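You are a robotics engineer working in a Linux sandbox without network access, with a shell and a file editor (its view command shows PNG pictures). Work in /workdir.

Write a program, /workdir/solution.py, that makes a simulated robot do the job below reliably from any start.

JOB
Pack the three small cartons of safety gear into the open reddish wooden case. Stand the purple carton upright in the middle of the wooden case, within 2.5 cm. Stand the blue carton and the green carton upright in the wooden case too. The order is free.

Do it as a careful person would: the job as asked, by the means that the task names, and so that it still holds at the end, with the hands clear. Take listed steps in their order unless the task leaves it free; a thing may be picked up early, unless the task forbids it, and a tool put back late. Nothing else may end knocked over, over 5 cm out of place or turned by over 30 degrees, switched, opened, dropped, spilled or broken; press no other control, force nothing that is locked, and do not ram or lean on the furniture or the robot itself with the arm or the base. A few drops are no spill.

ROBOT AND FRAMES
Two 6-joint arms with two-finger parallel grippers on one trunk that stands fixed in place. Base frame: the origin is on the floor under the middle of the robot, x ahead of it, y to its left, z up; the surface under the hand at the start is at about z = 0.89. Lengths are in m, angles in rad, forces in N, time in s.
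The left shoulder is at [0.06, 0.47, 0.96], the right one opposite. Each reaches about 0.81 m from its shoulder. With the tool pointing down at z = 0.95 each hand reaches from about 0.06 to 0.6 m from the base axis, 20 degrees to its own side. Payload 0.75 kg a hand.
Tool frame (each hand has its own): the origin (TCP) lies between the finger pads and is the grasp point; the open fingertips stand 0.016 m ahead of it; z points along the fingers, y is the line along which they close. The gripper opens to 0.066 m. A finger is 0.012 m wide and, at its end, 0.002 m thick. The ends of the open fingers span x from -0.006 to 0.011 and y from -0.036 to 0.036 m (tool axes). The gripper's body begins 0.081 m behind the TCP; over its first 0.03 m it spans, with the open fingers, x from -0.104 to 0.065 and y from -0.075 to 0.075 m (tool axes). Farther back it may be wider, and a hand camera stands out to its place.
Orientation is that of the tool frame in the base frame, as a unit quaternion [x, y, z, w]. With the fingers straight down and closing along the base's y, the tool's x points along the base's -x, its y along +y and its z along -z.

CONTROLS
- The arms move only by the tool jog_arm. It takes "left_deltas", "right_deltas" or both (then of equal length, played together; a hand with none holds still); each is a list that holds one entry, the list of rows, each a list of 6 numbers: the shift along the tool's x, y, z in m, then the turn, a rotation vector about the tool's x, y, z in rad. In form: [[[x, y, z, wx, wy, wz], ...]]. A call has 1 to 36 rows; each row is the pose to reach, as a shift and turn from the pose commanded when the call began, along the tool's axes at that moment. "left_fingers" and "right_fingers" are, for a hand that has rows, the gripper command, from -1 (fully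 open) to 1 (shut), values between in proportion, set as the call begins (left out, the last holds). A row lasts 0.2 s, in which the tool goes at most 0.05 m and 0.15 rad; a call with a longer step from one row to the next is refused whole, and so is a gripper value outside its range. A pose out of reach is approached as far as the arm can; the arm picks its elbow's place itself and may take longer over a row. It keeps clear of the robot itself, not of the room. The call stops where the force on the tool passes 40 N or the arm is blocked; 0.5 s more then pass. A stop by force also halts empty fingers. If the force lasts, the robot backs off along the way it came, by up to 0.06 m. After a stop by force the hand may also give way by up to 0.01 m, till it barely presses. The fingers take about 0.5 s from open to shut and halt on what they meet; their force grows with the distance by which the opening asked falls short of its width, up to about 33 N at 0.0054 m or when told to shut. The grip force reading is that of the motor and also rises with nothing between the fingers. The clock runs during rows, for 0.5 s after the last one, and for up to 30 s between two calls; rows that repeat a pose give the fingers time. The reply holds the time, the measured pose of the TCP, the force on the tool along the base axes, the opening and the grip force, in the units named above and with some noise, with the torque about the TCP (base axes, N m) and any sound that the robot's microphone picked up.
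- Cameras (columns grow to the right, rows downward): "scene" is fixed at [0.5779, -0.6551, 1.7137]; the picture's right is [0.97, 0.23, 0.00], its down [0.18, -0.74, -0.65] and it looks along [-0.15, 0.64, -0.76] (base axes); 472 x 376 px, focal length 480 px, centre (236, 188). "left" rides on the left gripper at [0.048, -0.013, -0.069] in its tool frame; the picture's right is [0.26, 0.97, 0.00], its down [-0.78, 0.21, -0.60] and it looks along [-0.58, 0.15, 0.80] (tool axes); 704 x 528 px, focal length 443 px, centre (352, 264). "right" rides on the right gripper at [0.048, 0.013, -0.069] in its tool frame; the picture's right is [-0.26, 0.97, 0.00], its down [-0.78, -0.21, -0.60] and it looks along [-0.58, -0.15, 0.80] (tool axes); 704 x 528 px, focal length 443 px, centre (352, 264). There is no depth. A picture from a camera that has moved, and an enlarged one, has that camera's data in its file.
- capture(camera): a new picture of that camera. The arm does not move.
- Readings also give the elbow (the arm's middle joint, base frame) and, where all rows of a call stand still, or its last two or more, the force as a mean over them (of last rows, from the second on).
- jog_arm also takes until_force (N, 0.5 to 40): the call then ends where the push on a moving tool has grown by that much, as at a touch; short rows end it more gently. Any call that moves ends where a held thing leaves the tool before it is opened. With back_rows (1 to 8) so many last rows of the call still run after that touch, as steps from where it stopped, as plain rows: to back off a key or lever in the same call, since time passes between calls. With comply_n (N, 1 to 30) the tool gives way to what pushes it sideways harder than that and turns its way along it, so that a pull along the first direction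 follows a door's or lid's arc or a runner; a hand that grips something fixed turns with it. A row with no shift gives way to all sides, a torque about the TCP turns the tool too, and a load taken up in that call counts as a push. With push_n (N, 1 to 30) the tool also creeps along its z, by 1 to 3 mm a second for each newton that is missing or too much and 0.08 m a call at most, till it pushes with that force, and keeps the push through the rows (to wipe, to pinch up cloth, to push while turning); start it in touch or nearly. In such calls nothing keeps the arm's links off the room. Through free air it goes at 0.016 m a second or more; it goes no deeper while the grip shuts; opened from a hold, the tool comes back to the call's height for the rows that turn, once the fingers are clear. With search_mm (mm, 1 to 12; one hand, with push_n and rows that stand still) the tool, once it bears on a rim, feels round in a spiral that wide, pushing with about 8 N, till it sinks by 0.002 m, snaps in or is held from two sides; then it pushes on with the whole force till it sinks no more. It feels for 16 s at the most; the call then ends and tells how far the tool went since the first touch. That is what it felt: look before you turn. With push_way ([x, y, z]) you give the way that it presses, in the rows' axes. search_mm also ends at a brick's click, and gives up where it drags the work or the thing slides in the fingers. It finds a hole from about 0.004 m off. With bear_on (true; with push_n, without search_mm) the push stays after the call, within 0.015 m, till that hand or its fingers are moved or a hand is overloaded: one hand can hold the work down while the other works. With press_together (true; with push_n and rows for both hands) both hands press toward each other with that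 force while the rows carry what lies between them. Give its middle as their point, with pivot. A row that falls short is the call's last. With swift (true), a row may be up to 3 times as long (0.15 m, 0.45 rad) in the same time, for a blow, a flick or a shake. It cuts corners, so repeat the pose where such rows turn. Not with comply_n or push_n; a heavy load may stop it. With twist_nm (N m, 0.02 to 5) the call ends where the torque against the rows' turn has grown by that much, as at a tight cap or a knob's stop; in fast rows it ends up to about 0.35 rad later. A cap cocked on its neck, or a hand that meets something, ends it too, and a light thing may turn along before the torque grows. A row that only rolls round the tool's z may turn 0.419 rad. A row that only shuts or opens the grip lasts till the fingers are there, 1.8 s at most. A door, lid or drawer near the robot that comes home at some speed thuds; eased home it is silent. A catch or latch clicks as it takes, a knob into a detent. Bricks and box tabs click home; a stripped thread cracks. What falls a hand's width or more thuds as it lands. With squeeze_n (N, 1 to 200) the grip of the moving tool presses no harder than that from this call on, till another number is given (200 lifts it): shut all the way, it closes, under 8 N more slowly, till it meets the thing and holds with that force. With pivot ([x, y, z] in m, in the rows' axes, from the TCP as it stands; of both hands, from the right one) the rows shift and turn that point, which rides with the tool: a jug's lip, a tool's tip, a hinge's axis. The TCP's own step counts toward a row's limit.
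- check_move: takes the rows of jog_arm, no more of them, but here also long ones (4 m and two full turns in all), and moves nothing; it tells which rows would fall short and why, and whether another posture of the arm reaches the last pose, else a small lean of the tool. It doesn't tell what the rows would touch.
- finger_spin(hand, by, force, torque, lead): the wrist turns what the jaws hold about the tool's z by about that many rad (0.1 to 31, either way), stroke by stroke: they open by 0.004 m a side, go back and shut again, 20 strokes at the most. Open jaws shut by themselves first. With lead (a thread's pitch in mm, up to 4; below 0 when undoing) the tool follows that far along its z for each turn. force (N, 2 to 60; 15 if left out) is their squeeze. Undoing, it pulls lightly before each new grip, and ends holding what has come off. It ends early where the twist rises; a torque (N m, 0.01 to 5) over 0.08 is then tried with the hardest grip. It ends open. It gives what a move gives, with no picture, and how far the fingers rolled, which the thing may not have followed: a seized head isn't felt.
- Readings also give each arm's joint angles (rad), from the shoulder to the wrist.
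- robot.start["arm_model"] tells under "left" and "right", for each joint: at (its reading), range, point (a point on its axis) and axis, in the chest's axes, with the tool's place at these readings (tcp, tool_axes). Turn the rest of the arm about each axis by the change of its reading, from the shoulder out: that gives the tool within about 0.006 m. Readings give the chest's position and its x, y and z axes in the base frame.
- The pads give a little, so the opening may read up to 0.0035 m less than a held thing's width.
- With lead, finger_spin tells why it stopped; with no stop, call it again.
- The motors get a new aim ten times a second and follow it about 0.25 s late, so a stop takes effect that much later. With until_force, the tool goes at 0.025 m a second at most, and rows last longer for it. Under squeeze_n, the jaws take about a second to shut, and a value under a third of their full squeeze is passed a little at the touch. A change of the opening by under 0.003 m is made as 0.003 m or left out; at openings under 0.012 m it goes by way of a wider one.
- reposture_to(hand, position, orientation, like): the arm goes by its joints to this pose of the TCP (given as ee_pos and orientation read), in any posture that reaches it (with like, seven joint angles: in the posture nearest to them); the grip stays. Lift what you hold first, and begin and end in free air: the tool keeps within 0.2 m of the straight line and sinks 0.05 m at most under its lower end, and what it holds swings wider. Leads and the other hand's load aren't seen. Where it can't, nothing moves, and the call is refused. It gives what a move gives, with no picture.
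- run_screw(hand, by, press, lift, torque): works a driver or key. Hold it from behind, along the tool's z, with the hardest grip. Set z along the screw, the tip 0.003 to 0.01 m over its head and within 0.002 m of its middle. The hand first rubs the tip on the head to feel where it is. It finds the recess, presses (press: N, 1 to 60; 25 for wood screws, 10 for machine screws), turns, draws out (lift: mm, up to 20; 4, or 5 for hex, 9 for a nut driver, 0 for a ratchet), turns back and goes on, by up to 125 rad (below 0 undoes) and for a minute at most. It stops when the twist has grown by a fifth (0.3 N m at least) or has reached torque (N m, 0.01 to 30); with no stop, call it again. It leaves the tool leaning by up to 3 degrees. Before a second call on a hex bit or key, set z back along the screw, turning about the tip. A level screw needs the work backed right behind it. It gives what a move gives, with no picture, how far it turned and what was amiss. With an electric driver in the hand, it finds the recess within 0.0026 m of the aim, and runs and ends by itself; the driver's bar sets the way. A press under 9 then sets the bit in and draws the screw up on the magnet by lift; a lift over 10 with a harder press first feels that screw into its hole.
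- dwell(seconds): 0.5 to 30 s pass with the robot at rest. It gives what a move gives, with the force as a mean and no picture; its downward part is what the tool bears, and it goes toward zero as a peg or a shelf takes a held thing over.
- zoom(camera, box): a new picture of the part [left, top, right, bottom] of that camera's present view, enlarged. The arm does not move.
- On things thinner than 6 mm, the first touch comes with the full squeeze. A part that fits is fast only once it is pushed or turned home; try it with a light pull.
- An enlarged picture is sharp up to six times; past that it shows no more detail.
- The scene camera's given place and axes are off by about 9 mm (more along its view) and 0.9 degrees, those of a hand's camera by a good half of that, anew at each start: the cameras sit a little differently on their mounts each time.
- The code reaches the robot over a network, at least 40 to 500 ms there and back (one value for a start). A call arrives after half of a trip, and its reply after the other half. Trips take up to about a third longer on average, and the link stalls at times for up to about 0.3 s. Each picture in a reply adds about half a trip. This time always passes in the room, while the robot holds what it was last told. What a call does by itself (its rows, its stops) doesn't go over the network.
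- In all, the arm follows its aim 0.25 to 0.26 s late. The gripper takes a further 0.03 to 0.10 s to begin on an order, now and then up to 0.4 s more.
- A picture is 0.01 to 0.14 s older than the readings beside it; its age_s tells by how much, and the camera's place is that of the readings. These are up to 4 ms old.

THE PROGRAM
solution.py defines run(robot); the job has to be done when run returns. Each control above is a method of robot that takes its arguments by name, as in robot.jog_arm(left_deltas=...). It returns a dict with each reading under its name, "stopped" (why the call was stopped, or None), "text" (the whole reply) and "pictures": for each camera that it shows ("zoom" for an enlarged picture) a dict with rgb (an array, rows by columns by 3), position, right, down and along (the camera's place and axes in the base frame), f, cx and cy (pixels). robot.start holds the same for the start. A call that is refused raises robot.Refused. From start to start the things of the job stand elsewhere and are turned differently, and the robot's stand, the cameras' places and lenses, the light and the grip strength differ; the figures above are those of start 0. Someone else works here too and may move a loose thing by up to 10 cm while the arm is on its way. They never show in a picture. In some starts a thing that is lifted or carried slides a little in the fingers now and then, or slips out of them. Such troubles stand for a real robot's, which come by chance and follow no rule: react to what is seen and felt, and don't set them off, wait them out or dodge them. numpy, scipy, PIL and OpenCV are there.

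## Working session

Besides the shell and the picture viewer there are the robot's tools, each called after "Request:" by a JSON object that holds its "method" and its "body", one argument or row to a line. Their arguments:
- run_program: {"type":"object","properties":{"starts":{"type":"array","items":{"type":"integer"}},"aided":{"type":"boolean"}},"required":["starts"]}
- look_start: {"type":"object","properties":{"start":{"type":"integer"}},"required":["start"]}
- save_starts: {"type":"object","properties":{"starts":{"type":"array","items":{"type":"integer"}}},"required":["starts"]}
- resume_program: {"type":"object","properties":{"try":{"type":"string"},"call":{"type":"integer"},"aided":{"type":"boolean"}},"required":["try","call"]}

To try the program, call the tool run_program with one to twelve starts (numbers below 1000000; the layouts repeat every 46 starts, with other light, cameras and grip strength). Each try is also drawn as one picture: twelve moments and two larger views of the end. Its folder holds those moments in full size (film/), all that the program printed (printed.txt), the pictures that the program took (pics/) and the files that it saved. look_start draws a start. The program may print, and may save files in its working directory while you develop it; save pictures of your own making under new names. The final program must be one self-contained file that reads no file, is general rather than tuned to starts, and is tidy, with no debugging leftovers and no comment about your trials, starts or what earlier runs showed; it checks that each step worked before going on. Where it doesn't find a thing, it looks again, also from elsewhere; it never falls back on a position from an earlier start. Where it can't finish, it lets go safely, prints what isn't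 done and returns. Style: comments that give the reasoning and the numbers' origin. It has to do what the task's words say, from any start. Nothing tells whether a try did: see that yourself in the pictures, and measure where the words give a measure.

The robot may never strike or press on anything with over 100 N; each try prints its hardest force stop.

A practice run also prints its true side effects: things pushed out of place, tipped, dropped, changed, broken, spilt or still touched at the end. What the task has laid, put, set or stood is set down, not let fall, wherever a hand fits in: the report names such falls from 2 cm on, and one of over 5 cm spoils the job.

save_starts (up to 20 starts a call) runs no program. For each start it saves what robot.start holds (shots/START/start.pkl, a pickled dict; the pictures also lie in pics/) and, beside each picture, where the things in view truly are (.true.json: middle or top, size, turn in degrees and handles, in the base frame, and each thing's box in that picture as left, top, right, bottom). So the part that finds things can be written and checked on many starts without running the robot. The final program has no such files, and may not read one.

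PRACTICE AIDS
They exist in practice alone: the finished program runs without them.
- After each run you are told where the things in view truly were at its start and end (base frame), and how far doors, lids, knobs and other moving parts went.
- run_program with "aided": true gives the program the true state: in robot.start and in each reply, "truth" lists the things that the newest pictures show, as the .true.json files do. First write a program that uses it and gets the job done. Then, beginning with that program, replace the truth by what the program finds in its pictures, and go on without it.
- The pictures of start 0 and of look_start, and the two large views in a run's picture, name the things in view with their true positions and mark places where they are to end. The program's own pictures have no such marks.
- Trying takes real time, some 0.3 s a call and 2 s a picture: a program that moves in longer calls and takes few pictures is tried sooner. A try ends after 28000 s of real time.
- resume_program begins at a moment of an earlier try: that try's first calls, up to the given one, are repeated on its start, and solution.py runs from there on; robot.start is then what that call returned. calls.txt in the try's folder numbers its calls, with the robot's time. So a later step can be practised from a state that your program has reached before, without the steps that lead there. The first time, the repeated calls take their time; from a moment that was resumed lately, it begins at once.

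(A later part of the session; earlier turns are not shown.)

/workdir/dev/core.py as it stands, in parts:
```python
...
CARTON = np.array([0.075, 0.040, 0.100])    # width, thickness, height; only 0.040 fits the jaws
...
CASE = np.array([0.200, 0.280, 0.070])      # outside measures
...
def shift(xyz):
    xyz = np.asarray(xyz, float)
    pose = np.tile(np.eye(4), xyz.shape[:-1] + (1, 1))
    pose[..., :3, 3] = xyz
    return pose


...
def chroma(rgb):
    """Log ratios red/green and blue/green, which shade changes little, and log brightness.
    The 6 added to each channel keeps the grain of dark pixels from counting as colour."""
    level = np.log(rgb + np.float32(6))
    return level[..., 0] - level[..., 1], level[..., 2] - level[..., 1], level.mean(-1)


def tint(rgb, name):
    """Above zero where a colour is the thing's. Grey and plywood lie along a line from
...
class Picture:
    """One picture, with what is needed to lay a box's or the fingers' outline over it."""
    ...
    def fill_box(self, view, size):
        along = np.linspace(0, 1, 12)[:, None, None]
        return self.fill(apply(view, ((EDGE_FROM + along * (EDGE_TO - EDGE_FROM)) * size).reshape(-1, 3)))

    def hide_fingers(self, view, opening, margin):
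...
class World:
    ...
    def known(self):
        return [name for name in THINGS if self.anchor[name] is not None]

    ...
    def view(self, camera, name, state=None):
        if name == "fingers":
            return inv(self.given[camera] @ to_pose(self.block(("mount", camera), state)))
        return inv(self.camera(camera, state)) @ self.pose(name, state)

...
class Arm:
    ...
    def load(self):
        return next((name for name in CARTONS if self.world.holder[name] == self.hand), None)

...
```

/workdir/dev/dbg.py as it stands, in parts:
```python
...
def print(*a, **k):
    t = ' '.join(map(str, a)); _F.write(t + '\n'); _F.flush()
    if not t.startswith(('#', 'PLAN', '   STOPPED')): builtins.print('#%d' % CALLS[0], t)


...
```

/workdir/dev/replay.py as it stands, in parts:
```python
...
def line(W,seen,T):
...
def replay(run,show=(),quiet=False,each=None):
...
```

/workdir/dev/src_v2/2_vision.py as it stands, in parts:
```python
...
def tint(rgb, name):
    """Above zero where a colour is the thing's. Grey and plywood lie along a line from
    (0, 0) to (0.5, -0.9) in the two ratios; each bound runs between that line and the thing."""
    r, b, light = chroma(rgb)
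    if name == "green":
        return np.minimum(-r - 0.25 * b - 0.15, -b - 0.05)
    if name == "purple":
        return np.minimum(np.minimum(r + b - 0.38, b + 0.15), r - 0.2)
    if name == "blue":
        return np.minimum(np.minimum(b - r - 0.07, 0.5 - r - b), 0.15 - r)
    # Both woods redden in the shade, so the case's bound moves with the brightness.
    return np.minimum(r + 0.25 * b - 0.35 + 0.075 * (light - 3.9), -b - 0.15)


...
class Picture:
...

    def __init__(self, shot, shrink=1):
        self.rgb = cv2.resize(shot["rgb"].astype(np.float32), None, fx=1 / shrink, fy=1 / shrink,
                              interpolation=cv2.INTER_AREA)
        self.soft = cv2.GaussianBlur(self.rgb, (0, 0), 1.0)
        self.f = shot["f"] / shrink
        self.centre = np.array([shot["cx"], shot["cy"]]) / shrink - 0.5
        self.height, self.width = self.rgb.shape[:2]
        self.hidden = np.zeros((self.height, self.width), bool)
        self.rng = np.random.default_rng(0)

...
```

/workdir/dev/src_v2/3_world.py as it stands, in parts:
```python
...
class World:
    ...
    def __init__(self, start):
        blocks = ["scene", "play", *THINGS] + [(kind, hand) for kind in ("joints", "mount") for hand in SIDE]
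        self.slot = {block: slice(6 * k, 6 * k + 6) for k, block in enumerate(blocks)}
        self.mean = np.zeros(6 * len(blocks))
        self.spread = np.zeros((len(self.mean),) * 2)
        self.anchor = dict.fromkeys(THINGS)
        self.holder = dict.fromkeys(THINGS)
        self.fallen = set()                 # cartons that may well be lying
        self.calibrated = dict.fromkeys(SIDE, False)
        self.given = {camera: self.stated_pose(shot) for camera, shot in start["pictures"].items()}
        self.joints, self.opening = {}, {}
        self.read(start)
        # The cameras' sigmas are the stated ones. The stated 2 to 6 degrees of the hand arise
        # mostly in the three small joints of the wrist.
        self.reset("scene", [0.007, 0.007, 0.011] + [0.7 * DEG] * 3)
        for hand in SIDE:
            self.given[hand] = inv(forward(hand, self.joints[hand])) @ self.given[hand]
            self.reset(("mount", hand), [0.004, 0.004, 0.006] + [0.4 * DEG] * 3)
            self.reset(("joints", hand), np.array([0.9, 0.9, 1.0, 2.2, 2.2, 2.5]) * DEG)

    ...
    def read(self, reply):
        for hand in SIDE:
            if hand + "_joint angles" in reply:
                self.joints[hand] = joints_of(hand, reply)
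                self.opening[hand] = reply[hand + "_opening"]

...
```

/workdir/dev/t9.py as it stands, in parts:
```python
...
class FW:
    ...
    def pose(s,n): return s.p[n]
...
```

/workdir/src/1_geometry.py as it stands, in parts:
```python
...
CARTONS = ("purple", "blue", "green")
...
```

```bash
cd /workdir && grep -n "^#12[5-9]\|^#15[4-7]\|^#16[1-4]" runs/011_start27/trace.txt | cut -c1-170; python dev/replay.py 011_start27 127,155,156 | tail -8
```

```text
131:#125   r t184 n22 to [ 444  -73 1043] miss [-1.8 -1.5  2. ] 0.6deg F[ 0 -1 -8] open 65.9 q4 76
132:#126   r t185 n60 to [ 449 -145 1070] miss [-0.9  1.  -1.7] 0.2deg F[ 1  1 -8] open 65.9 q4 93
133:#127 look scene: C(26,-25,0;1) P(-0,3,1;1) B(2,1,-0;0) G(-0,3,-0;1)  cal lr 0.2s
134:#128 look right: c(26,-25,0;1) p(-0,2,1;1) B(1,1,-0;0) G(-0,3,0;1)  cal lr 0.1s
136:#129   r t190 n60 to [ 280 -380 1150] miss [ 0.7  1.9 -1.9] 1.0deg F[9 2 7] open 65.9 q4 85
162:#154 look right: C(0,3,0;1) P(-0,2,1;1) B*[-16,27,l74](-1,4,1;0) G(-0,3,0;1)  cal lr 0.2s
163:#155 look scene: C(26,-26,0;1) P(-0,2,1;1) B*[-16,27,l74](-1,4,2;0) G(-0,3,0;1)  cal lr 0.2s
164:#156 look left: c(26,-26,0;1) P(-0,2,1;1) B*[-16,27,l74](0,3,2;0) g(-0,3,0;1)  cal lr 0.2s
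165:#157   l t232 n1 to [729 187 996] miss [0.1 0.7 0.9] 0.3deg F[-26   9   2] open 38.5 q4 31
170:#161 look left: c(26,-26,0;1) p(-0,2,1;1) B*[-16,27,l74](-0,4,1;-0) g(-0,3,0;1)  cal lr 0.1s
171:#162 look right: c(26,-26,0;1) P(-0,2,1;1) B*[-16,27,l74](1,4,1;-0) G(-0,3,0;1)  cal lr 0.3s
172:#163 look scene: c(27,-26,0;1) P(-0,2,1;1) B*[-16,27,l74](0,4,-0;-1) G(-0,3,0;1)  cal lr 0.2s
173:#164 look scene: c(27,-26,0;1) P(-0,2,1;1) B*[-16,27,l74](0,4,-0;-1) G(-0,3,0;1)  cal lr 0.2s
#146 scene: C(2,1,0;-0) P(-0,3,1;1) B*(0,-0,-1;1)[l-75 s1] G(-0,3,0;1)
#147 left: c(2,1,0;-0) p(-0,3,1;1) B*(0,-0,-1;0)[l-75 s1] g(-0,3,0;1)
#149 right: C(2,2,-0;-0) P(-0,3,1;1) B*(-0,3,2;-0)[l-75 s2] G(-0,3,0;1)
#150 scene: C(2,2,-0;0) P(-0,3,1;1) B*(-1,3,2;-0)[l-75 s2] G(-0,3,0;1)
#151 left: c(2,2,-0;0) p(-0,3,1;1) B*(-1,3,2;-0)[l-75 s1] g(-0,3,0;1)
#154 right: C(1,2,-0;0) P(-0,3,1;1) B*(-1,3,1;0)[l-74 s2] G(-0,3,0;1)
#155 scene: C(26,-25,0;1) P(-0,3,1;1) B*(-1,3,2;0)[l-75 s2] G(-0,3,0;1)
#156 left: c(26,-25,0;1) P(-0,3,1;1) B*(0,3,2;0)[l-74 s1] g(-0,3,0;1)
```

View /workdir/dev/a.png

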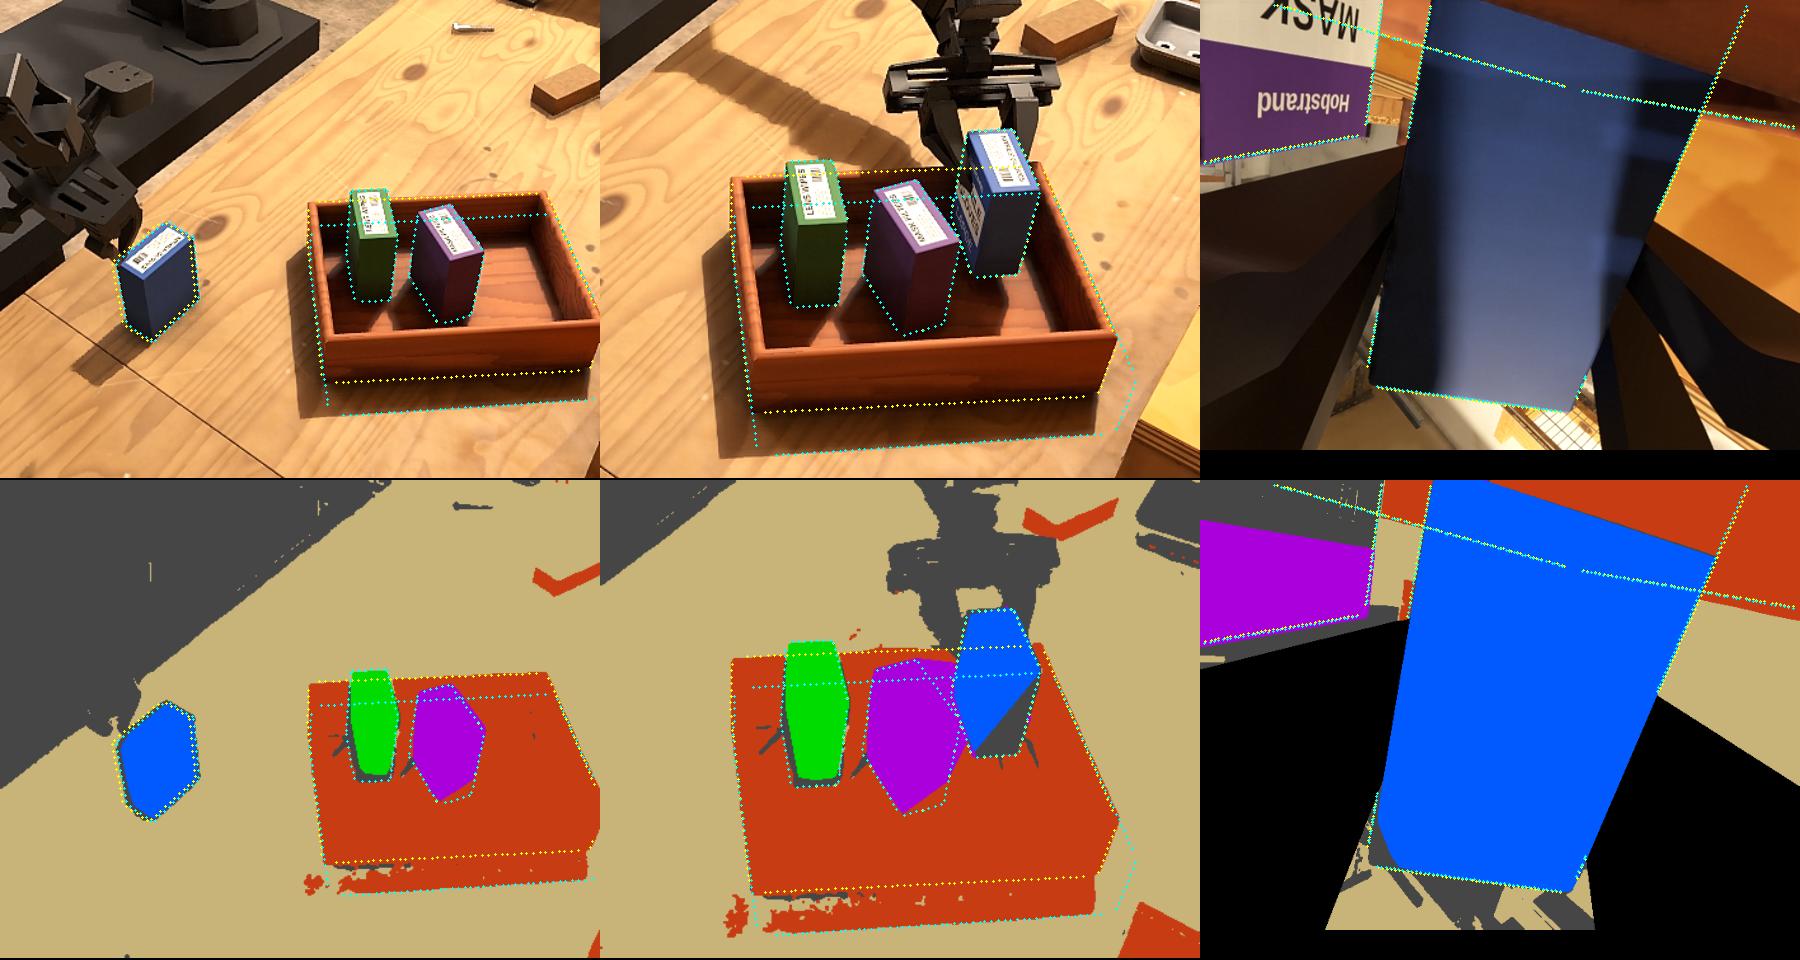

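```bash
cd /workdir && cat > dev/grab.py <<'E'
"""Replay the logged runs and keep, per picture, the estimate's views: a data set for the vision."""
import sys,pickle,os;sys.path.insert(0,'dev')
from replay import *
os.makedirs('dev/views',exist_ok=True)
for run in sys.argv[1:]:
    out=[]
    def each(k,cam,W,seen,T,before):
        err={n:norm(W.pose(n)[:3,3]-T[n]['centre']) for n in W.known() if n in T}
        out.append(dict(k=k,cam=cam,seen=list(seen),views={n:W.view(cam,n) for n in W.known()},before=before,err=err,poses={n:W.pose(n) for n in W.known()},
                        fingers=None if cam=='scene' else (W.view(cam,'fingers'),W.opening[cam]),held={n:W.holder[n] for n in CARTONS}))
        if len(out)>=110: raise StopIteration
    try: replay(run,quiet=True,each=each)
    except StopIteration: pass
    pickle.dump(out,open(f'dev/views/{run}.pkl','wb'));print(run,len(out),flush=True)
E
A=$(ls runs | grep -E '^(009|01[01])'); (python dev/grab.py $(echo "$A" | sed -n '1~2p') > /tmp/g1.txt 2>&1 &); python dev/grab.py $(echo "$A" | sed -n '2~2p') > /tmp/g2.txt 2>&1; sleep 20; cat /tmp/g1.txt /tmp/g2.txt | tr '\n' ';'
```

```text
009_start0 87;009_start2 59;009_start5 51;010_start10 57;010_start12 60;010_start14 110;010_start16 89;010_start6 110;010_start8 94;011_start14 77;011_start19 77;011_start21 60;011_start24 77;011_start27 110;009_start1 51;009_start4 68;009_start6 33;010_start11 57;010_start13 57;010_start15 57;010_start17 61;010_start7 57;010_start9 110;011_start18 77;011_start20 62;011_start23 36;011_start25 77;011_start6 52;011_start9 77;
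```

```bash
cd /workdir && sleep 15; cat > dev/cs.py <<'E'
import sys,pickle,glob;sys.path.insert(0,'dev')
from core import *
np.set_printoptions(precision=2,suppress=True,linewidth=190)
def pics(run):
    L=pickle.load(open(f'runs/{run}/log.pkl','rb'))
    for v in pickle.load(open(f'dev/views/{run}.pkl','rb')):
        P=L[v['k']][2]['pictures'];yield v,(P[v['cam']] if v['cam'] in P else P['zoom'])
RUNS=[f.split('/')[-1][:-4] for f in sorted(glob.glob('dev/views/*.pkl'))]
if __name__=='__main__':
  for run in RUNS:
    rows={c:[] for c in ('scene','left','right')}
    for v,shot in pics(run):
        if 'case' not in v['views'] or v['err'].get('case',0)>.01: continue
        p=Picture(shot);V=v['views']['case'];area=p.fill_box(V,CASE)
        if area.sum()<3000: continue
        if v['fingers']: p.hide_fingers(*v['fingers'],8)
        oc=p.hidden.copy()
        for n in CARTONS:
            if n in v['views']: oc|=cv2.dilate(p.fill_box(v['views'][n],CARTON),np.ones((7,7)))>0
        t=tint(p.soft,'case');b=chroma(p.soft)[1]
        ins=(cv2.erode(area,np.ones((7,7)))>0)&~oc&(b<-.15)
        ring=(p.fill_box(V@shift([0,0,-.035]),CASE*[1.4,1.3,.001])>0)&(cv2.dilate(area,np.ones((9,9)))==0)&~oc&(b<-.15)
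        if ins.sum()<1000 or ring.sum()<500: continue
        rows[v['cam']].append([*np.percentile(t[ins],[3,20,50]),*np.percentile(t[ring],[50,90,98]),'case' in v['seen']])
    print(run.ljust(12),' | '.join(f"{c[0]} {np.median(r,0)[:6]} {np.mean(r,0)[6]:.1f}" for c,r in rows.items() if r),flush=True)
E
python dev/cs.py
```

```text
009_start0   s [ 0.08  0.11  0.15 -0.07  0.01  0.04] 0.0 | l [ 0.13  0.16  0.18 -0.1  -0.08 -0.07] 1.0 | r [ 0.08  0.14  0.18 -0.09 -0.05 -0.04] 0.6
009_start1   s [ 0.07  0.12  0.14 -0.12 -0.09 -0.07] 1.0 | l [ 0.09  0.15  0.19 -0.12 -0.09 -0.07] 0.8 | r [ 0.1   0.16  0.2  -0.11 -0.05 -0.02] 1.0
009_start2   s [ 0.12  0.14  0.16 -0.11 -0.09 -0.07] 1.0 | l [ 0.1   0.15  0.17 -0.1  -0.08 -0.07] 0.8 | r [ 0.07  0.13  0.16 -0.12 -0.05 -0.03] 0.9
009_start4   s [ 0.15  0.19  0.26 -0.05 -0.01 -0.  ] 0.9 | l [ 0.15  0.19  0.23 -0.05 -0.03 -0.02] 0.3 | r [ 0.12  0.16  0.2  -0.07 -0.05 -0.02] 0.7
009_start5   s [ 0.08  0.12  0.19 -0.12 -0.1  -0.08] 1.0 | l [ 0.12  0.15  0.17 -0.12 -0.1  -0.1 ] 1.0 | r [ 0.07  0.12  0.15 -0.13 -0.1  -0.08] 1.0
009_start6   s [ 0.11  0.13  0.16 -0.09 -0.06 -0.04] 1.0 | l [ 0.14  0.16  0.19 -0.1  -0.08 -0.06] 1.0 | r [ 0.09  0.14  0.18 -0.1  -0.06 -0.04] 0.8
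010_start10  s [ 0.07  0.09  0.17 -0.09  0.06  0.13] 0.7 | l [ 0.11  0.16  0.18 -0.1  -0.08 -0.07] 1.0 | r [ 0.13  0.18  0.21 -0.09 -0.05 -0.03] 1.0
010_start11  s [-0.27  0.04  0.11 -0.16 -0.12 -0.09] 1.0 | l [ 0.01  0.07  0.11 -0.17 -0.14 -0.12] 0.8 | r [ 0.06  0.13  0.17 -0.12 -0.05 -0.04] 1.0
010_start12  s [ 0.09  0.12  0.15 -0.1  -0.07 -0.04] 1.0 | l [ 0.17  0.2   0.23 -0.06 -0.05 -0.04] 1.0 | r [ 0.08  0.12  0.16 -0.13 -0.11 -0.09] 0.5
010_start13  s [ 0.09  0.13  0.15 -0.1  -0.06 -0.04] 1.0 | l [ 0.11  0.14  0.17 -0.11 -0.09 -0.08] 0.8 | r [ 0.08  0.17  0.2  -0.1  -0.08 -0.06] 0.9
010_start14  s [ 0.05  0.06  0.12 -0.11 -0.02  0.  ] 1.0 | l [ 0.11  0.15  0.2  -0.1  -0.06 -0.03] 0.8 | r [ 0.03  0.11  0.15 -0.12 -0.06 -0.04] 1.0
010_start15  s [ 0.07  0.12  0.24 -0.1  -0.03 -0.01] 1.0 | l [ 0.11  0.16  0.2  -0.11 -0.08 -0.06] 0.7 | r [ 0.12  0.18  0.23 -0.1  -0.04 -0.01] 1.0
010_start16  s [ 0.11  0.14  0.16 -0.11 -0.08 -0.03] 1.0 | l [ 0.08  0.11  0.14 -0.14 -0.12 -0.11] 0.9 | r [ 0.17  0.22  0.24 -0.02  0.01  0.03] 0.1
010_start17  s [-0.25 -0.23 -0.17 -0.11  0.09  0.12] 0.0 | l [ 0.13  0.16  0.19 -0.09 -0.07 -0.01] 1.0 | r [ 0.07  0.12  0.16 -0.13 -0.1  -0.08] 0.8
010_start6   s [ 0.04  0.13  0.23 -0.09 -0.06 -0.01] 0.8 | l [ 0.14  0.17  0.19 -0.1  -0.08 -0.06] 1.0 | r [ 0.09  0.14  0.18 -0.11 -0.07 -0.05] 0.8
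010_start7   s [ 0.03  0.05  0.17 -0.12 -0.07 -0.06] 0.8 | l [ 0.06  0.12  0.18 -0.12 -0.1  -0.08] 0.9 | r [ 0.07  0.14  0.19 -0.11 -0.05 -0.03] 0.8
010_start8   s [ 0.02  0.05  0.16 -0.13 -0.08 -0.05] 1.0 | l [ 0.1   0.15  0.17 -0.12 -0.1  -0.08] 0.8 | r [ 0.1   0.16  0.2  -0.07 -0.03 -0.  ] 1.0
010_start9   s [ 0.1   0.13  0.17 -0.08 -0.06 -0.05] 1.0 | l [ 0.07  0.14  0.19 -0.13 -0.07 -0.06] 0.7 | r [ 0.11  0.18  0.21 -0.15 -0.08 -0.06] 1.0
011_start14  s [ 0.05  0.08  0.21 -0.12 -0.02 -0.  ] 1.0 | l [ 0.1   0.15  0.21 -0.1  -0.08 -0.06] 0.9 | r [ 0.05  0.12  0.16 -0.14 -0.07 -0.04] 0.9
011_start18  s [ 0.14  0.16  0.24 -0.04 -0.02 -0.  ] 1.0 | l [ 0.1   0.14  0.16 -0.13 -0.11 -0.09] 0.9 | r [ 0.13  0.19  0.22 -0.07 -0.04 -0.03] 1.0
011_start19  s [ 0.04  0.06  0.17 -0.08 -0.03 -0.02] 1.0 | l [ 0.09  0.13  0.18 -0.08 -0.06 -0.04] 0.8 | r [ 0.06  0.11  0.17 -0.1  -0.05 -0.03] 0.8
011_start20  s [ 0.1   0.14  0.16 -0.11 -0.1  -0.06] 1.0 | l [ 0.11  0.17  0.2  -0.08 -0.06 -0.05] 0.8 | r [ 0.13  0.18  0.23 -0.05  0.    0.02] 0.3
011_start21  s [ 0.06  0.09  0.2  -0.12 -0.06 -0.05] 1.0 | l [ 0.1   0.16  0.2  -0.1  -0.07 -0.05] 0.8 | r [ 0.11  0.17  0.21 -0.08 -0.02  0.  ] 1.0
011_start23  s [ 0.1   0.13  0.16 -0.11 -0.08 -0.07] 1.0 | l [ 0.09  0.12  0.15 -0.13 -0.11 -0.1 ] 1.0 | r [ 0.04  0.1   0.13 -0.13 -0.07 -0.05] 1.0
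011_start24  s [ 0.06  0.1   0.2  -0.12 -0.07 -0.04] 1.0 | l [ 0.11  0.15  0.17 -0.11 -0.09 -0.07] 1.0 | r [ 0.12  0.16  0.19 -0.1  -0.06 -0.04] 0.9
011_start25  s [ 0.09  0.12  0.15 -0.11 -0.1  -0.09] 1.0 | l [ 0.1   0.13  0.16 -0.11 -0.1  -0.09] 1.0 | r [ 0.04  0.1   0.16 -0.13 -0.11 -0.09] 0.7
011_start27  s [ 0.08  0.12  0.27 -0.03  0.03  0.04] 0.8 | l [ 0.1   0.15  0.19 -0.11 -0.08 -0.06] 0.9 | r [ 0.11  0.16  0.22 -0.07  0.02  0.04] 0.9
011_start6   s [ 0.1   0.13  0.23 -0.09 -0.06 -0.03] 0.6 | l [ 0.14  0.17  0.19 -0.1  -0.08 -0.06] 1.0 | r [ 0.09  0.14  0.17 -0.12 -0.08 -0.05] 0.8
011_start8   s [ 0.02  0.04  0.15 -0.14 -0.08 -0.05] 1.0 | l [ 0.11  0.14  0.17 -0.12 -0.1  -0.09] 0.9 | r [ 0.11  0.16  0.2  -0.08 -0.03 -0.01] 1.0
011_start9   s [ 0.1   0.14  0.18 -0.08 -0.06 -0.05] 1.0 | l [ 0.05  0.14  0.19 -0.13 -0.1  -0.08] 0.8 | r [ 0.1   0.17  0.21 -0.15 -0.11 -0.07] 0.9
```

```bash
cd /workdir && cat > dev/cs2.py <<'E'
from cs import *
ims=[]
for run in RUNS:
    rows={c:[] for c in ('scene','left','right')};gap={c:[] for c in rows}
    for v,shot in pics(run):
        p=Picture(shot,2);t=tint(p.soft,'case');r,b,l=chroma(p.soft);m=(b<-.3)&(p.soft.max(-1)>50)&(t<.05)
        rows[v['cam']].append((np.median(t[m]) if m.mean()>.15 else np.nan,m.mean()))
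        if run in('009_start0','010_start17','010_start10','011_start20') and v['k']==10: ims.append(cv2.resize(shot['rgb'],(480,380)))
    print(run.ljust(12),' | '.join(f"{c[0]} first {r[0][0]:.2f} ({r[0][1]:.2f}) all {np.nanpercentile(np.array(r)[:,0],[10,50,90])}" for c,r in rows.items() if r),flush=True)
cv2.imwrite('dev/a.png',np.hstack(ims)[...,::-1])
E
cd dev && sed -i 's#^def pics#import os;os.chdir("/workdir")\ndef pics#' cs.py && python cs2.py
```

```text
009_start0   s first -0.11 (0.50) all [-0.11 -0.11 -0.1 ] | l first -0.12 (0.70) all [-0.11 -0.11 -0.1 ] | r first -0.10 (0.58) all [-0.15 -0.11 -0.08]
009_start1   s first -0.13 (0.45) all [-0.13 -0.12 -0.11] | l first -0.14 (0.66) all [-0.76 -0.12 -0.08] | r first -0.13 (0.63) all [-0.12 -0.12 -0.11]
009_start2   s first -0.11 (0.48) all [-0.11 -0.11 -0.11] | l first -0.12 (0.59) all [-0.88 -0.11 -0.1 ] | r first -0.12 (0.57) all [-0.13 -0.11 -0.09]
009_start4   s first -0.07 (0.34) all [-0.07 -0.07 -0.06] | l first -0.07 (0.65) all [-0.09 -0.07 -0.06] | r first -0.07 (0.51) all [-0.11 -0.09 -0.06]
009_start5   s first -0.14 (0.44) all [-0.14 -0.14 -0.13] | l first -0.14 (0.65) all [-0.14 -0.13 -0.13] | r first -0.14 (0.53) all [-0.16 -0.14 -0.12]
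009_start6   s first -0.11 (0.36) all [-0.11 -0.11 -0.11] | l first -0.13 (0.64) all [-0.12 -0.11 -0.11] | r first -0.12 (0.54) all [-0.91 -0.13 -0.12]
010_start10  s first -0.11 (0.41) all [-0.12 -0.11 -0.11] | l first -0.12 (0.63) all [-0.81 -0.1  -0.07] | r first -0.09 (0.56) all [-0.1  -0.09 -0.09]
010_start11  s first -0.14 (0.55) all [-0.14 -0.14 -0.13] | l first -0.20 (0.64) all [-0.9  -0.16 -0.14] | r first -0.12 (0.65) all [-0.13 -0.12 -0.1 ]
010_start12  s first -0.11 (0.45) all [-0.11 -0.11 -0.11] | l first -0.08 (0.72) all [-0.08 -0.07 -0.07] | r first -0.12 (0.54) all [-0.48 -0.13 -0.11]
010_start13  s first -0.11 (0.46) all [-0.11 -0.11 -0.11] | l first -0.12 (0.46) all [-0.5  -0.12 -0.11] | r first -0.09 (0.75) all [-0.12 -0.11 -0.1 ]
010_start14  s first -0.14 (0.43) all [-0.13 -0.13 -0.13] | l first -0.12 (0.61) all [-0.11 -0.07 -0.06] | r first -0.16 (0.69) all [-0.16 -0.15 -0.15]
010_start15  s first -0.11 (0.38) all [-0.13 -0.12 -0.11] | l first -0.14 (0.67) all [-0.93 -0.11 -0.09] | r first -0.09 (0.71) all [-0.09 -0.09 -0.09]
010_start16  s first -0.13 (0.47) all [-0.13 -0.12 -0.12] | l first -0.17 (0.67) all [-0.94 -0.16 -0.15] | r first -0.04 (0.54) all [-0.06 -0.04 -0.02]
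010_start17  s first -0.15 (0.32) all [-0.15 -0.14 -0.13] | l first -0.12 (0.48) all [-0.11 -0.11 -0.11] | r first -0.13 (0.57) all [-0.81 -0.14 -0.11]
010_start6   s first -0.11 (0.36) all [-0.11 -0.11 -0.11] | l first -0.13 (0.64) all [-0.15 -0.11 -0.11] | r first -0.12 (0.54) all [-0.13 -0.12 -0.1 ]
010_start7   s first -0.15 (0.43) all [-0.16 -0.15 -0.14] | l first -0.14 (0.57) all [-0.86 -0.14 -0.14] | r first -0.13 (0.60) all [-0.16 -0.13 -0.11]
010_start8   s first -0.14 (0.49) all [-0.15 -0.14 -0.14] | l first -0.13 (0.59) all [-0.92 -0.11 -0.09] | r first -0.09 (0.68) all [-0.1  -0.09 -0.09]
010_start9   s first -0.10 (0.61) all [-0.09 -0.09 -0.09] | l first -0.15 (0.66) all [-0.14 -0.11 -0.1 ] | r first -0.15 (0.69) all [-0.14 -0.13 -0.13]
011_start14  s first -0.14 (0.43) all [-0.14 -0.14 -0.13] | l first -0.12 (0.61) all [-0.33 -0.09 -0.08] | r first -0.16 (0.69) all [-0.17 -0.16 -0.15]
011_start18  s first -0.06 (0.28) all [-0.06 -0.06 -0.06] | l first -0.14 (0.56) all [-0.93 -0.12 -0.11] | r first -0.10 (0.65) all [-0.09 -0.08 -0.07]
011_start19  s first -0.14 (0.42) all [-0.13 -0.13 -0.13] | l first -0.11 (0.74) all [-0.69 -0.11 -0.1 ] | r first -0.13 (0.56) all [-0.18 -0.14 -0.11]
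011_start20  s first -0.12 (0.52) all [-0.13 -0.12 -0.12] | l first -0.10 (0.66) all [-0.09 -0.08 -0.06] | r first -0.06 (0.54) all [-0.07 -0.06 -0.06]
011_start21  s first -0.14 (0.37) all [-0.16 -0.14 -0.13] | l first -0.12 (0.65) all [-0.86 -0.11 -0.08] | r first -0.11 (0.48) all [-0.1  -0.09 -0.09]
011_start23  s first -0.13 (0.32) all [-0.12 -0.12 -0.12] | l first -0.14 (0.69) all [-0.13 -0.13 -0.12] | r first -0.15 (0.62) all [-0.2  -0.19 -0.13]
011_start24  s first -0.13 (0.38) all [-0.13 -0.13 -0.13] | l first -0.14 (0.53) all [-0.13 -0.12 -0.09] | r first -0.12 (0.62) all [-0.11 -0.1  -0.09]
011_start25  s first -0.15 (0.37) all [-0.14 -0.14 -0.13] | l first -0.17 (0.76) all [-0.82 -0.14 -0.13] | r first -0.14 (0.46) all [-0.17 -0.15 -0.12]
011_start27  s first -0.10 (0.43) all [-0.1  -0.09 -0.09] | l first -0.14 (0.63) all [-0.15 -0.1  -0.08] | r first -0.08 (0.67) all [-0.08 -0.08 -0.06]
011_start6   s first -0.11 (0.36) all [-0.11 -0.11 -0.11] | l first -0.13 (0.64) all [-0.49 -0.11 -0.11] | r first -0.12 (0.54) all [-0.16 -0.12 -0.09]
011_start8   s first -0.14 (0.49) all [-0.15 -0.14 -0.14] | l first -0.13 (0.59) all [-0.13 -0.12 -0.09] | r first -0.09 (0.68) all [-0.09 -0.09 -0.07]
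011_start9   s first -0.10 (0.61) all [-0.1  -0.09 -0.08] | l first -0.15 (0.66) all [-0.17 -0.12 -0.11] | r first -0.15 (0.69) all [-0.14 -0.13 -0.13]
```

View /workdir/dev/a.png

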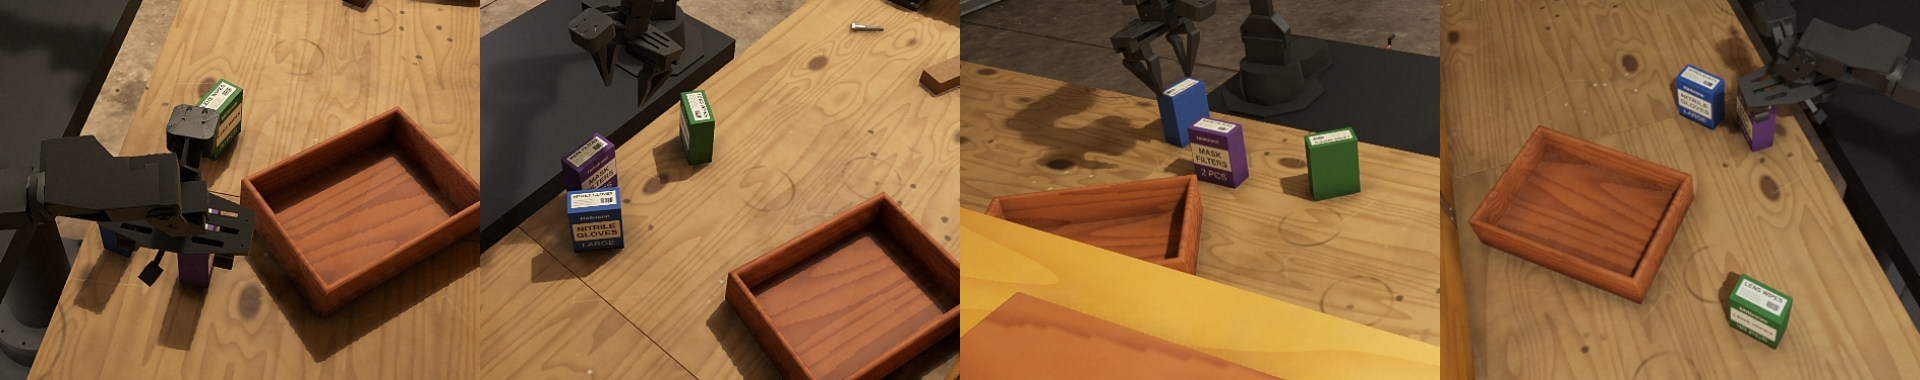

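```bash
cd /workdir/dev && cat > cs3.py <<'E'
from cs import *
A=[[],[]];rng=np.random.default_rng(0)
for run in RUNS:
    cast={}
    for v,shot in pics(run):
        p=Picture(shot);t=tint(p.soft,'case');r,b,l=chroma(p.soft)
        if v['cam'] not in cast: cast[v['cam']]=np.median(t[(b<-.3)&(p.soft.max(-1)>50)&(t<.05)])+.12
        if 'case' not in v['views'] or v['err'].get('case',0)>.01: continue
        V=v['views']['case'];area=p.fill_box(V,CASE)
        if area.sum()<3000: continue
        if v['fingers']: p.hide_fingers(*v['fingers'],8)
        oc=p.hidden.copy()
        for n in CARTONS:
            if n in v['views']: oc|=cv2.dilate(p.fill_box(v['views'][n],CARTON),np.ones((7,7)))>0
        ins=(cv2.erode(area,np.ones((7,7)))>0)&~oc&(b<-.15)
        ring=(p.fill_box(V@shift([0,0,-.035]),CASE*[1.4,1.3,.001])>0)&(cv2.dilate(area,np.ones((9,9)))==0)&~oc&(b<-.15)
        if ins.sum()<1000 or ring.sum()<500 or np.median(t[ins])<0 or np.percentile(t[ins],20)<0: continue
        for k,m in enumerate((ins,ring)):
            i=rng.choice(m.sum(),400);A[k].append(np.c_[r[m][i]-cast[v['cam']],b[m][i],l[m][i],np.full(400,cast[v['cam']])])
A=[np.concatenate(a) for a in A];pickle.dump(A,open('dev/casecol.pkl','wb'))
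E
python cs3.py; cat > cs4.py <<'E'
import pickle,numpy as np,cv2
A=pickle.load(open('/workdir/dev/casecol.pkl','rb'));out=[]
for w in (0.25,0.4):
    im=np.zeros((700,700,3))
    for k,a in enumerate(A):
        H=np.histogram2d(a[:,0]+w*a[:,1],a[:,2],[175,175],[[-.2,1.2],[2,5.6]])[0][::-1]
        im[...,2-k]=cv2.resize(np.log1p(H)/np.log1p(H.max()),(700,700),interpolation=0)*255
    f=lambda l,y:(int((l-2)/3.6*700),int(700-(y+.2)/1.4*700))
    if w==.25: cv2.line(im,f(2,.35+.075*1.9),f(5.6,.35-.075*1.7),(255,255,255))
    for l in (3,4,5): cv2.putText(im,str(l),f(l,-.18),0,.5,(255,255,255))
    for y in np.arange(0,1.2,.1): cv2.putText(im,'%.1f'%y,f(2,y),0,.4,(255,255,255))
    out.append(im)
cv2.imwrite('/workdir/dev/a.png',np.hstack(out))
for lo in np.arange(2.2,5.4,.3):
    x=[(a[:,0]+.25*a[:,1])[(a[:,2]>lo)&(a[:,2]<lo+.3)] for a in A]
    if min(map(len,x))>50: print('%.2f'%(lo+.15),len(x[0]),len(x[1]),'case',np.percentile(x[0],[1,5,20,50]).round(2),'bench',np.percentile(x[1],[50,80,95,99]).round(2),'now %.2f'%(.35-.075*(lo+.15-3.9)))
E
python cs4.py
```

```text
2.35 3103 287 case [0.29 0.54 0.67 0.78] bench [0.51 0.59 0.63 0.66] now 0.47
2.65 19767 1451 case [0.41 0.6  0.68 0.78] bench [0.46 0.54 0.58 0.62] now 0.44
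2.95 42739 5629 case [0.35 0.54 0.61 0.69] bench [0.36 0.41 0.46 0.5 ] now 0.42
3.25 77750 25617 case [0.44 0.51 0.57 0.63] bench [0.33 0.36 0.39 0.42] now 0.40
3.55 73555 52522 case [0.38 0.49 0.54 0.59] bench [0.3  0.34 0.37 0.39] now 0.38
3.85 57702 67311 case [0.37 0.47 0.52 0.55] bench [0.27 0.3  0.34 0.37] now 0.35
4.15 87829 40998 case [0.39 0.46 0.49 0.52] bench [0.26 0.29 0.31 0.33] now 0.33
4.45 142062 46612 case [0.38 0.41 0.44 0.47] bench [0.21 0.23 0.26 0.28] now 0.31
4.75 94229 225573 case [0.32 0.34 0.36 0.4 ] bench [0.18 0.2  0.22 0.23] now 0.29
5.05 5966 136636 case [0.15 0.28 0.33 0.34] bench [0.15 0.17 0.19 0.2 ] now 0.26[ WARN:0@0.264] global loadsave.cpp:1063 imwrite_ Unsupported depth image for selected encoder is fallbacked to CV_8U.
```

View /workdir/dev/a.png

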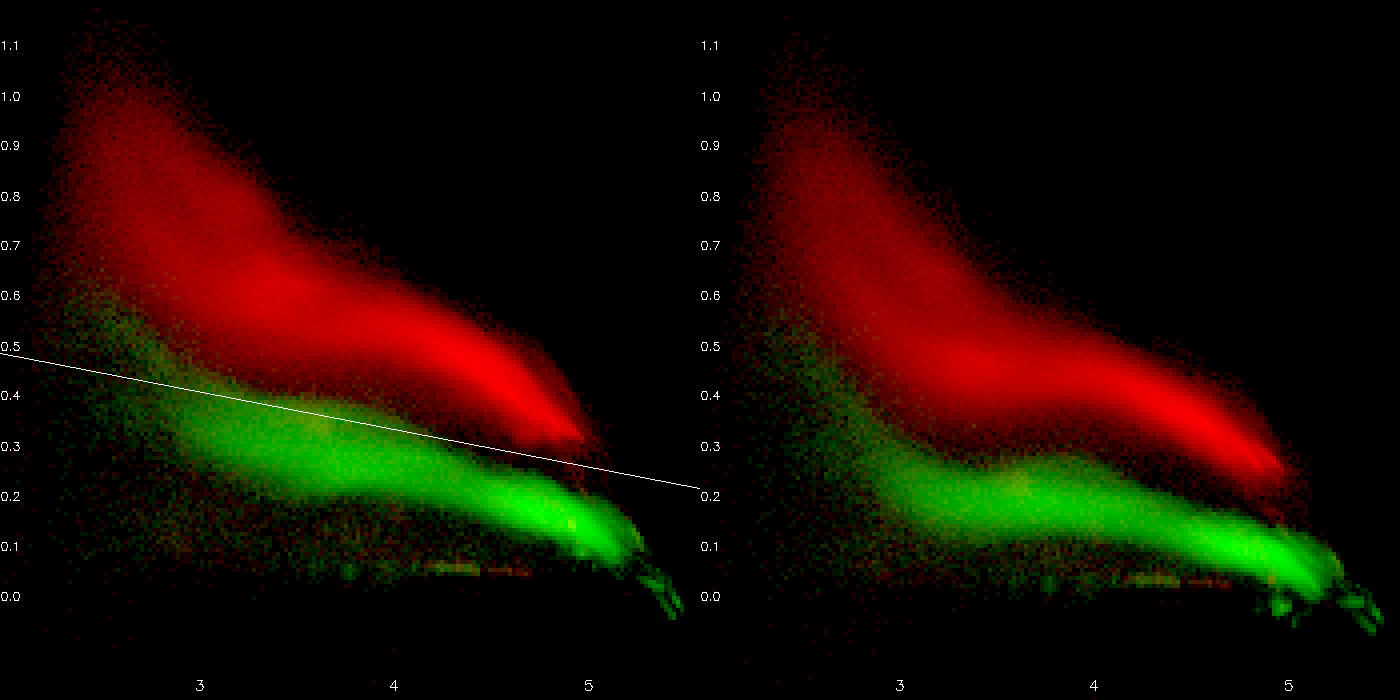

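```bash
cd /workdir/dev && cat > cs5.py <<'E'
import pickle,numpy as np
A=pickle.load(open('/workdir/dev/casecol.pkl','rb'))
A=[a[(a[:,0]+.25*a[:,1])>.12] for a in A]
R=[]
for w in (.2,.25,.3,.35,.4,.45,.5):
  for k in (.08,.1,.12,.14,.16):
    for c in np.arange(.15,.55,.01):
        t=[a[::5,0]+w*a[::5,1]+k*(a[::5,2]-4)-c for a in A]
        R.append((np.mean(1/(1+np.exp(t[0]/.015)))+2*np.mean(1/(1+np.exp(-t[1]/.015))),w,k,round(c,2),np.mean(t[0]<0),np.mean(t[1]>0),np.median(t[1][A[1][::5,2]>4.4]),np.median(t[0])))
for r in sorted(R)[:12]: print(np.round(r,4))
E
python cs5.py; grep -n "Picture(" /workdir/src/*.py /workdir/dev/t[456].py; cat t4.py
```

```text
[ 0.0167  0.35    0.1     0.32    0.0081  0.0013 -0.1138  0.1388]
[ 0.0169  0.4     0.08    0.29    0.0074  0.0017 -0.1242  0.1338]
[ 0.0171  0.4     0.08    0.28    0.0065  0.0019 -0.1142  0.1438]
[ 0.0173  0.4     0.1     0.29    0.0081  0.0013 -0.108   0.135 ]
[ 0.0175  0.45    0.08    0.26    0.0076  0.0016 -0.1185  0.1301]
[ 0.0176  0.3     0.1     0.35    0.0085  0.0013 -0.1195  0.1422]
[ 0.0177  0.35    0.08    0.32    0.0074  0.0018 -0.1299  0.1375]
[ 0.0177  0.35    0.08    0.31    0.0066  0.0021 -0.1199  0.1475]
[ 0.0178  0.35    0.1     0.33    0.0097  0.0011 -0.1238  0.1288]
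[ 0.0178  0.45    0.08    0.25    0.0065  0.0019 -0.1085  0.1401]
[ 0.0179  0.35    0.1     0.31    0.0072  0.0015 -0.1038  0.1488]
[ 0.0182  0.4     0.1     0.3     0.0097  0.0011 -0.118   0.125 ]
/workdir/src/3_world.py:182:        picture = Picture(shot, shrink)
/workdir/src/3_world.py:195:            self.calibrate(camera, Picture(shot))
/workdir/src/6_job.py:18:        self.frame = Picture(robot.start["pictures"]["scene"])
/workdir/dev/t6.py:6:    s,c=a.split(':');d=pickle.load(open(f'shots/{s}/start.pkl','rb'));p=Picture(d['pictures'][c]);p.sort_colours()
import sys,pickle,time;sys.path.insert(0,'dev')
from core import *
from col import truth
np.set_printoptions(precision=1,suppress=True,linewidth=170)
def err(W,n,x):
    P=W.pose(n);d=(P[:3,3]-x['centre'])*1000
    return f"{n[0]}({d[0]:.0f},{d[1]:.0f},{d[2]:.0f};{(np.degrees(yaw_of(P))-x['yaw']+90)%180-90:.0f}{'' if abs(P[2,2])>.9 else ' LYING'})"
for s in map(int,sys.argv[1:]):
    d=pickle.load(open(f'shots/{s}/start.pkl','rb'));tr=truth(s);W=World(d);t0=time.time();o=[]
    for c in ('scene','left','right'): o.append(''.join(n[0] for n in W.observe(c,d['pictures'][c])))
    print(s,o,list(W.calibrated.values()),' '.join(err(W,n,tr[n]) if n in tr else n for n in W.known()),round(time.time()-t0,1),flush=True)
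```

```bash
cd /workdir && cp -r dev/views dev/views_old && python - <<'E'
p='src/2_vision.py';s=open(p).read()
s=s.replace('''    return np.minimum(r + 0.25 * b - 0.35 + 0.075 * (light - 3.9), -b - 0.15)
''','''    return np.minimum(r + 0.35 * b + 0.1 * (light - 4) - 0.32, -b - 0.15)


def red_gain(rgb):
    """Makes up for a camera's colour cast: the plywood, which is most of what is wooden in a
    view of the bench, should lie 0.115 under the case's bound."""
    rgb = cv2.GaussianBlur(rgb.astype(np.float32), (0, 0), 2)
    plywood = tint(rgb, "case")[(chroma(rgb)[1] < -0.3) & (rgb.max(-1) > 50)]
    plywood = plywood[np.abs(plywood + 0.115) < 0.15]
    return np.exp(-np.median(plywood) - 0.115) if len(plywood) > 1000 else 1
''')
s=s.replace('''    def __init__(self, shot, shrink=1):
        self.rgb = cv2.resize(shot["rgb"].astype(np.float32), None, fx=1 / shrink, fy=1 / shrink,
                              interpolation=cv2.INTER_AREA)
''','''    def __init__(self, shot, shrink=1, red=1):
        self.rgb = cv2.resize(shot["rgb"] * np.float32([red, 1, 1]), None, fx=1 / shrink, fy=1 / shrink,
                              interpolation=cv2.INTER_AREA)
''')
open(p,'w').write(s)
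p='src/3_world.py';s=open(p).read()
s=s.replace('''        self.joints, self.opening = {}, {}
''','''        self.red = {camera: red_gain(shot["rgb"]) for camera, shot in start["pictures"].items()}
        self.joints, self.opening = {}, {}
''')
s=s.replace("picture = Picture(shot, shrink)","picture = Picture(shot, shrink, self.red[camera])")
open(p,'w').write(s)
E
sed -i 's/^    p=Picture(shot)$/    p=Picture(shot,1,W.red[cam])/' dev/replay.py
cat > dev/reg.sh <<'E'
#!/bin/bash
cd /workdir; A=$(ls dev/views_old | sed 's/.pkl//'); [ -n "$1" ] && A=$(ls runs | grep -E "$1")
python dev/grab.py $(echo "$A" | sed -n '1~2p') > /tmp/g1.txt 2>&1 &
python dev/grab.py $(echo "$A" | sed -n '2~2p') > /tmp/g2.txt 2>&1; wait; grep -h -A8 Traceback /tmp/g[12].txt | head -20
E
cat > dev/cmp.py <<'E'
import sys,pickle,glob,collections,numpy as np
for d in ('dev/views_old','dev/views'):
    C=collections.Counter();E=collections.defaultdict(list);bad=[]
    for f in sorted(glob.glob(d+'/*.pkl')):
        if d=='dev/views' and len(sys.argv)<2 and not glob.glob(f.replace('views','views_old')): continue
        for v in pickle.load(open(f,'rb')):
            for n in v['seen']: C[n[0]+('s' if v['cam']=='scene' else 'h')]+=1
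            if v['k']>7:
                for n in ('case','purple','blue','green'):
                    if n not in v['poses']: bad.append(f"{f.split('/')[-1][:-4]}#{v['k']}{n[0]}?")
                for n,e in v['err'].items():
                    if n in v['seen']:
                        E[n].append(e)
                        if e>.013: bad.append(f"{f.split('/')[-1][:-4]}#{v['k']}{n[0]}{e*1e3:.0f}")
    print(d,dict(sorted(C.items())),{n:np.percentile(e,[50,95]).round(4).tolist() for n,e in E.items()});print('  ',' '.join(bad))
E
bash dev/mk.sh; time bash dev/reg.sh; python dev/cmp.py
```

```text
dev/views_old {'bh': 823, 'bs': 604, 'ch': 792, 'cs': 652, 'gh': 658, 'gs': 666, 'ph': 898, 'ps': 664} {'purple': [0.0049, 0.0086], 'blue': [0.0048, 0.0096], 'case': [0.0055, 0.0093], 'green': [0.0045, 0.0079]}
   009_start0#21p14 009_start0#21b825 009_start2#57b? 009_start4#77b? 010_start11#79p? 011_start18#158b? 011_start27#91c36 011_start27#94c36 011_start27#127c36 011_start27#132c37 011_start27#135c37 011_start27#155c37 011_start27#173c37 011_start27#181c36 011_start27#191c37 011_start9#68g26
dev/views {'bh': 827, 'bs': 592, 'ch': 836, 'cs': 669, 'gh': 662, 'gs': 675, 'ph': 898, 'ps': 644} {'purple': [0.005, 0.0087], 'blue': [0.0048, 0.0095], 'case': [0.0054, 0.009], 'green': [0.0045, 0.008]}
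   009_start0#21p14 009_start0#21b822 009_start2#57b? 010_start11#79p? 010_start17#51b1129 010_start7#91b65 011_start18#158b? 011_start20#107p65 011_start20#108p? 011_start20#109p? 011_start20#112p?
real	2m45.969s
user	4m49.249s
sys	0m19.114s
```

```bash
cd /workdir && for a in "009_start0 21" "010_start17 51" "010_start7 91" "011_start20 107,108"; do set -- $a; python dev/replay.py $1 $2 | tail -3; cp dev/a.png /tmp/$1.png; done; python -c "
import cv2,numpy as np
I=np.hstack([cv2.imread(f'/tmp/{n}.png') for n in ('009_start0','010_start17','010_start7','011_start20')]);cv2.imwrite('/workdir/dev/a.png',cv2.resize(I,None,fx=.66,fy=.66,interpolation=cv2.INTER_AREA))"
```

```text
#14 right: c(-0,5,-0;0) P(0,3,0;1) B(-0,2,-0;0) G(-1,2,0;1)
#18 right: c(-0,5,-0;0) P(0,3,0;1) b(-0,2,-0;0) G(-1,2,0;1)
#21 right: c(-0,5,-0;0) P*(-0,3,14;0)[l42 s15] B(-265,778,-13;-78)LYING G(-2,2,0;1)
#48 right: c(-0,2,-0;-1) p(0,1,0;-0) b(-1,5,-0;-1) G(2,5,-0;-1)
#50 scene: c(-0,2,-0;-1) p(0,1,0;-0) B(-1,5,-0;-1) G(2,5,-0;-1)
#51 right: c(0,1,-0;-1) p(0,1,0;-0) B(-250,1100,-30;-77)LYING G(2,5,-0;-1)
#86 right: c(4,-1,-1;-0) P(4,0,0;1) B(3,-0,-0;-0) G(4,-0,0;-0)
#90 left: C(4,-2,-1;-0) P(4,-0,0;1) b*(3,-0,4;-0)[l41 s16] G(4,-0,0;-0)
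#91 scene: C(4,-1,-1;-0) P(4,-0,0;1) B*(1,-2,65;-0)[l41 s3] G(4,-0,0;-0)
#105 left: C(-1,5,-0;0) P(-1,5,0;-1) b(-0,5,0;0) G*(-1,4,-1;1)[l-39 s1]
#107 right: C(-1,5,-0;0) P(31,56,-13;-2)LYING B(-0,5,0;0) G*(-1,5,1;0)[l-40 s2]
#108 scene: C(-1,5,-0;0) p? B(-0,5,0;0) G*(-1,5,1;0)[l-40 s1]
```

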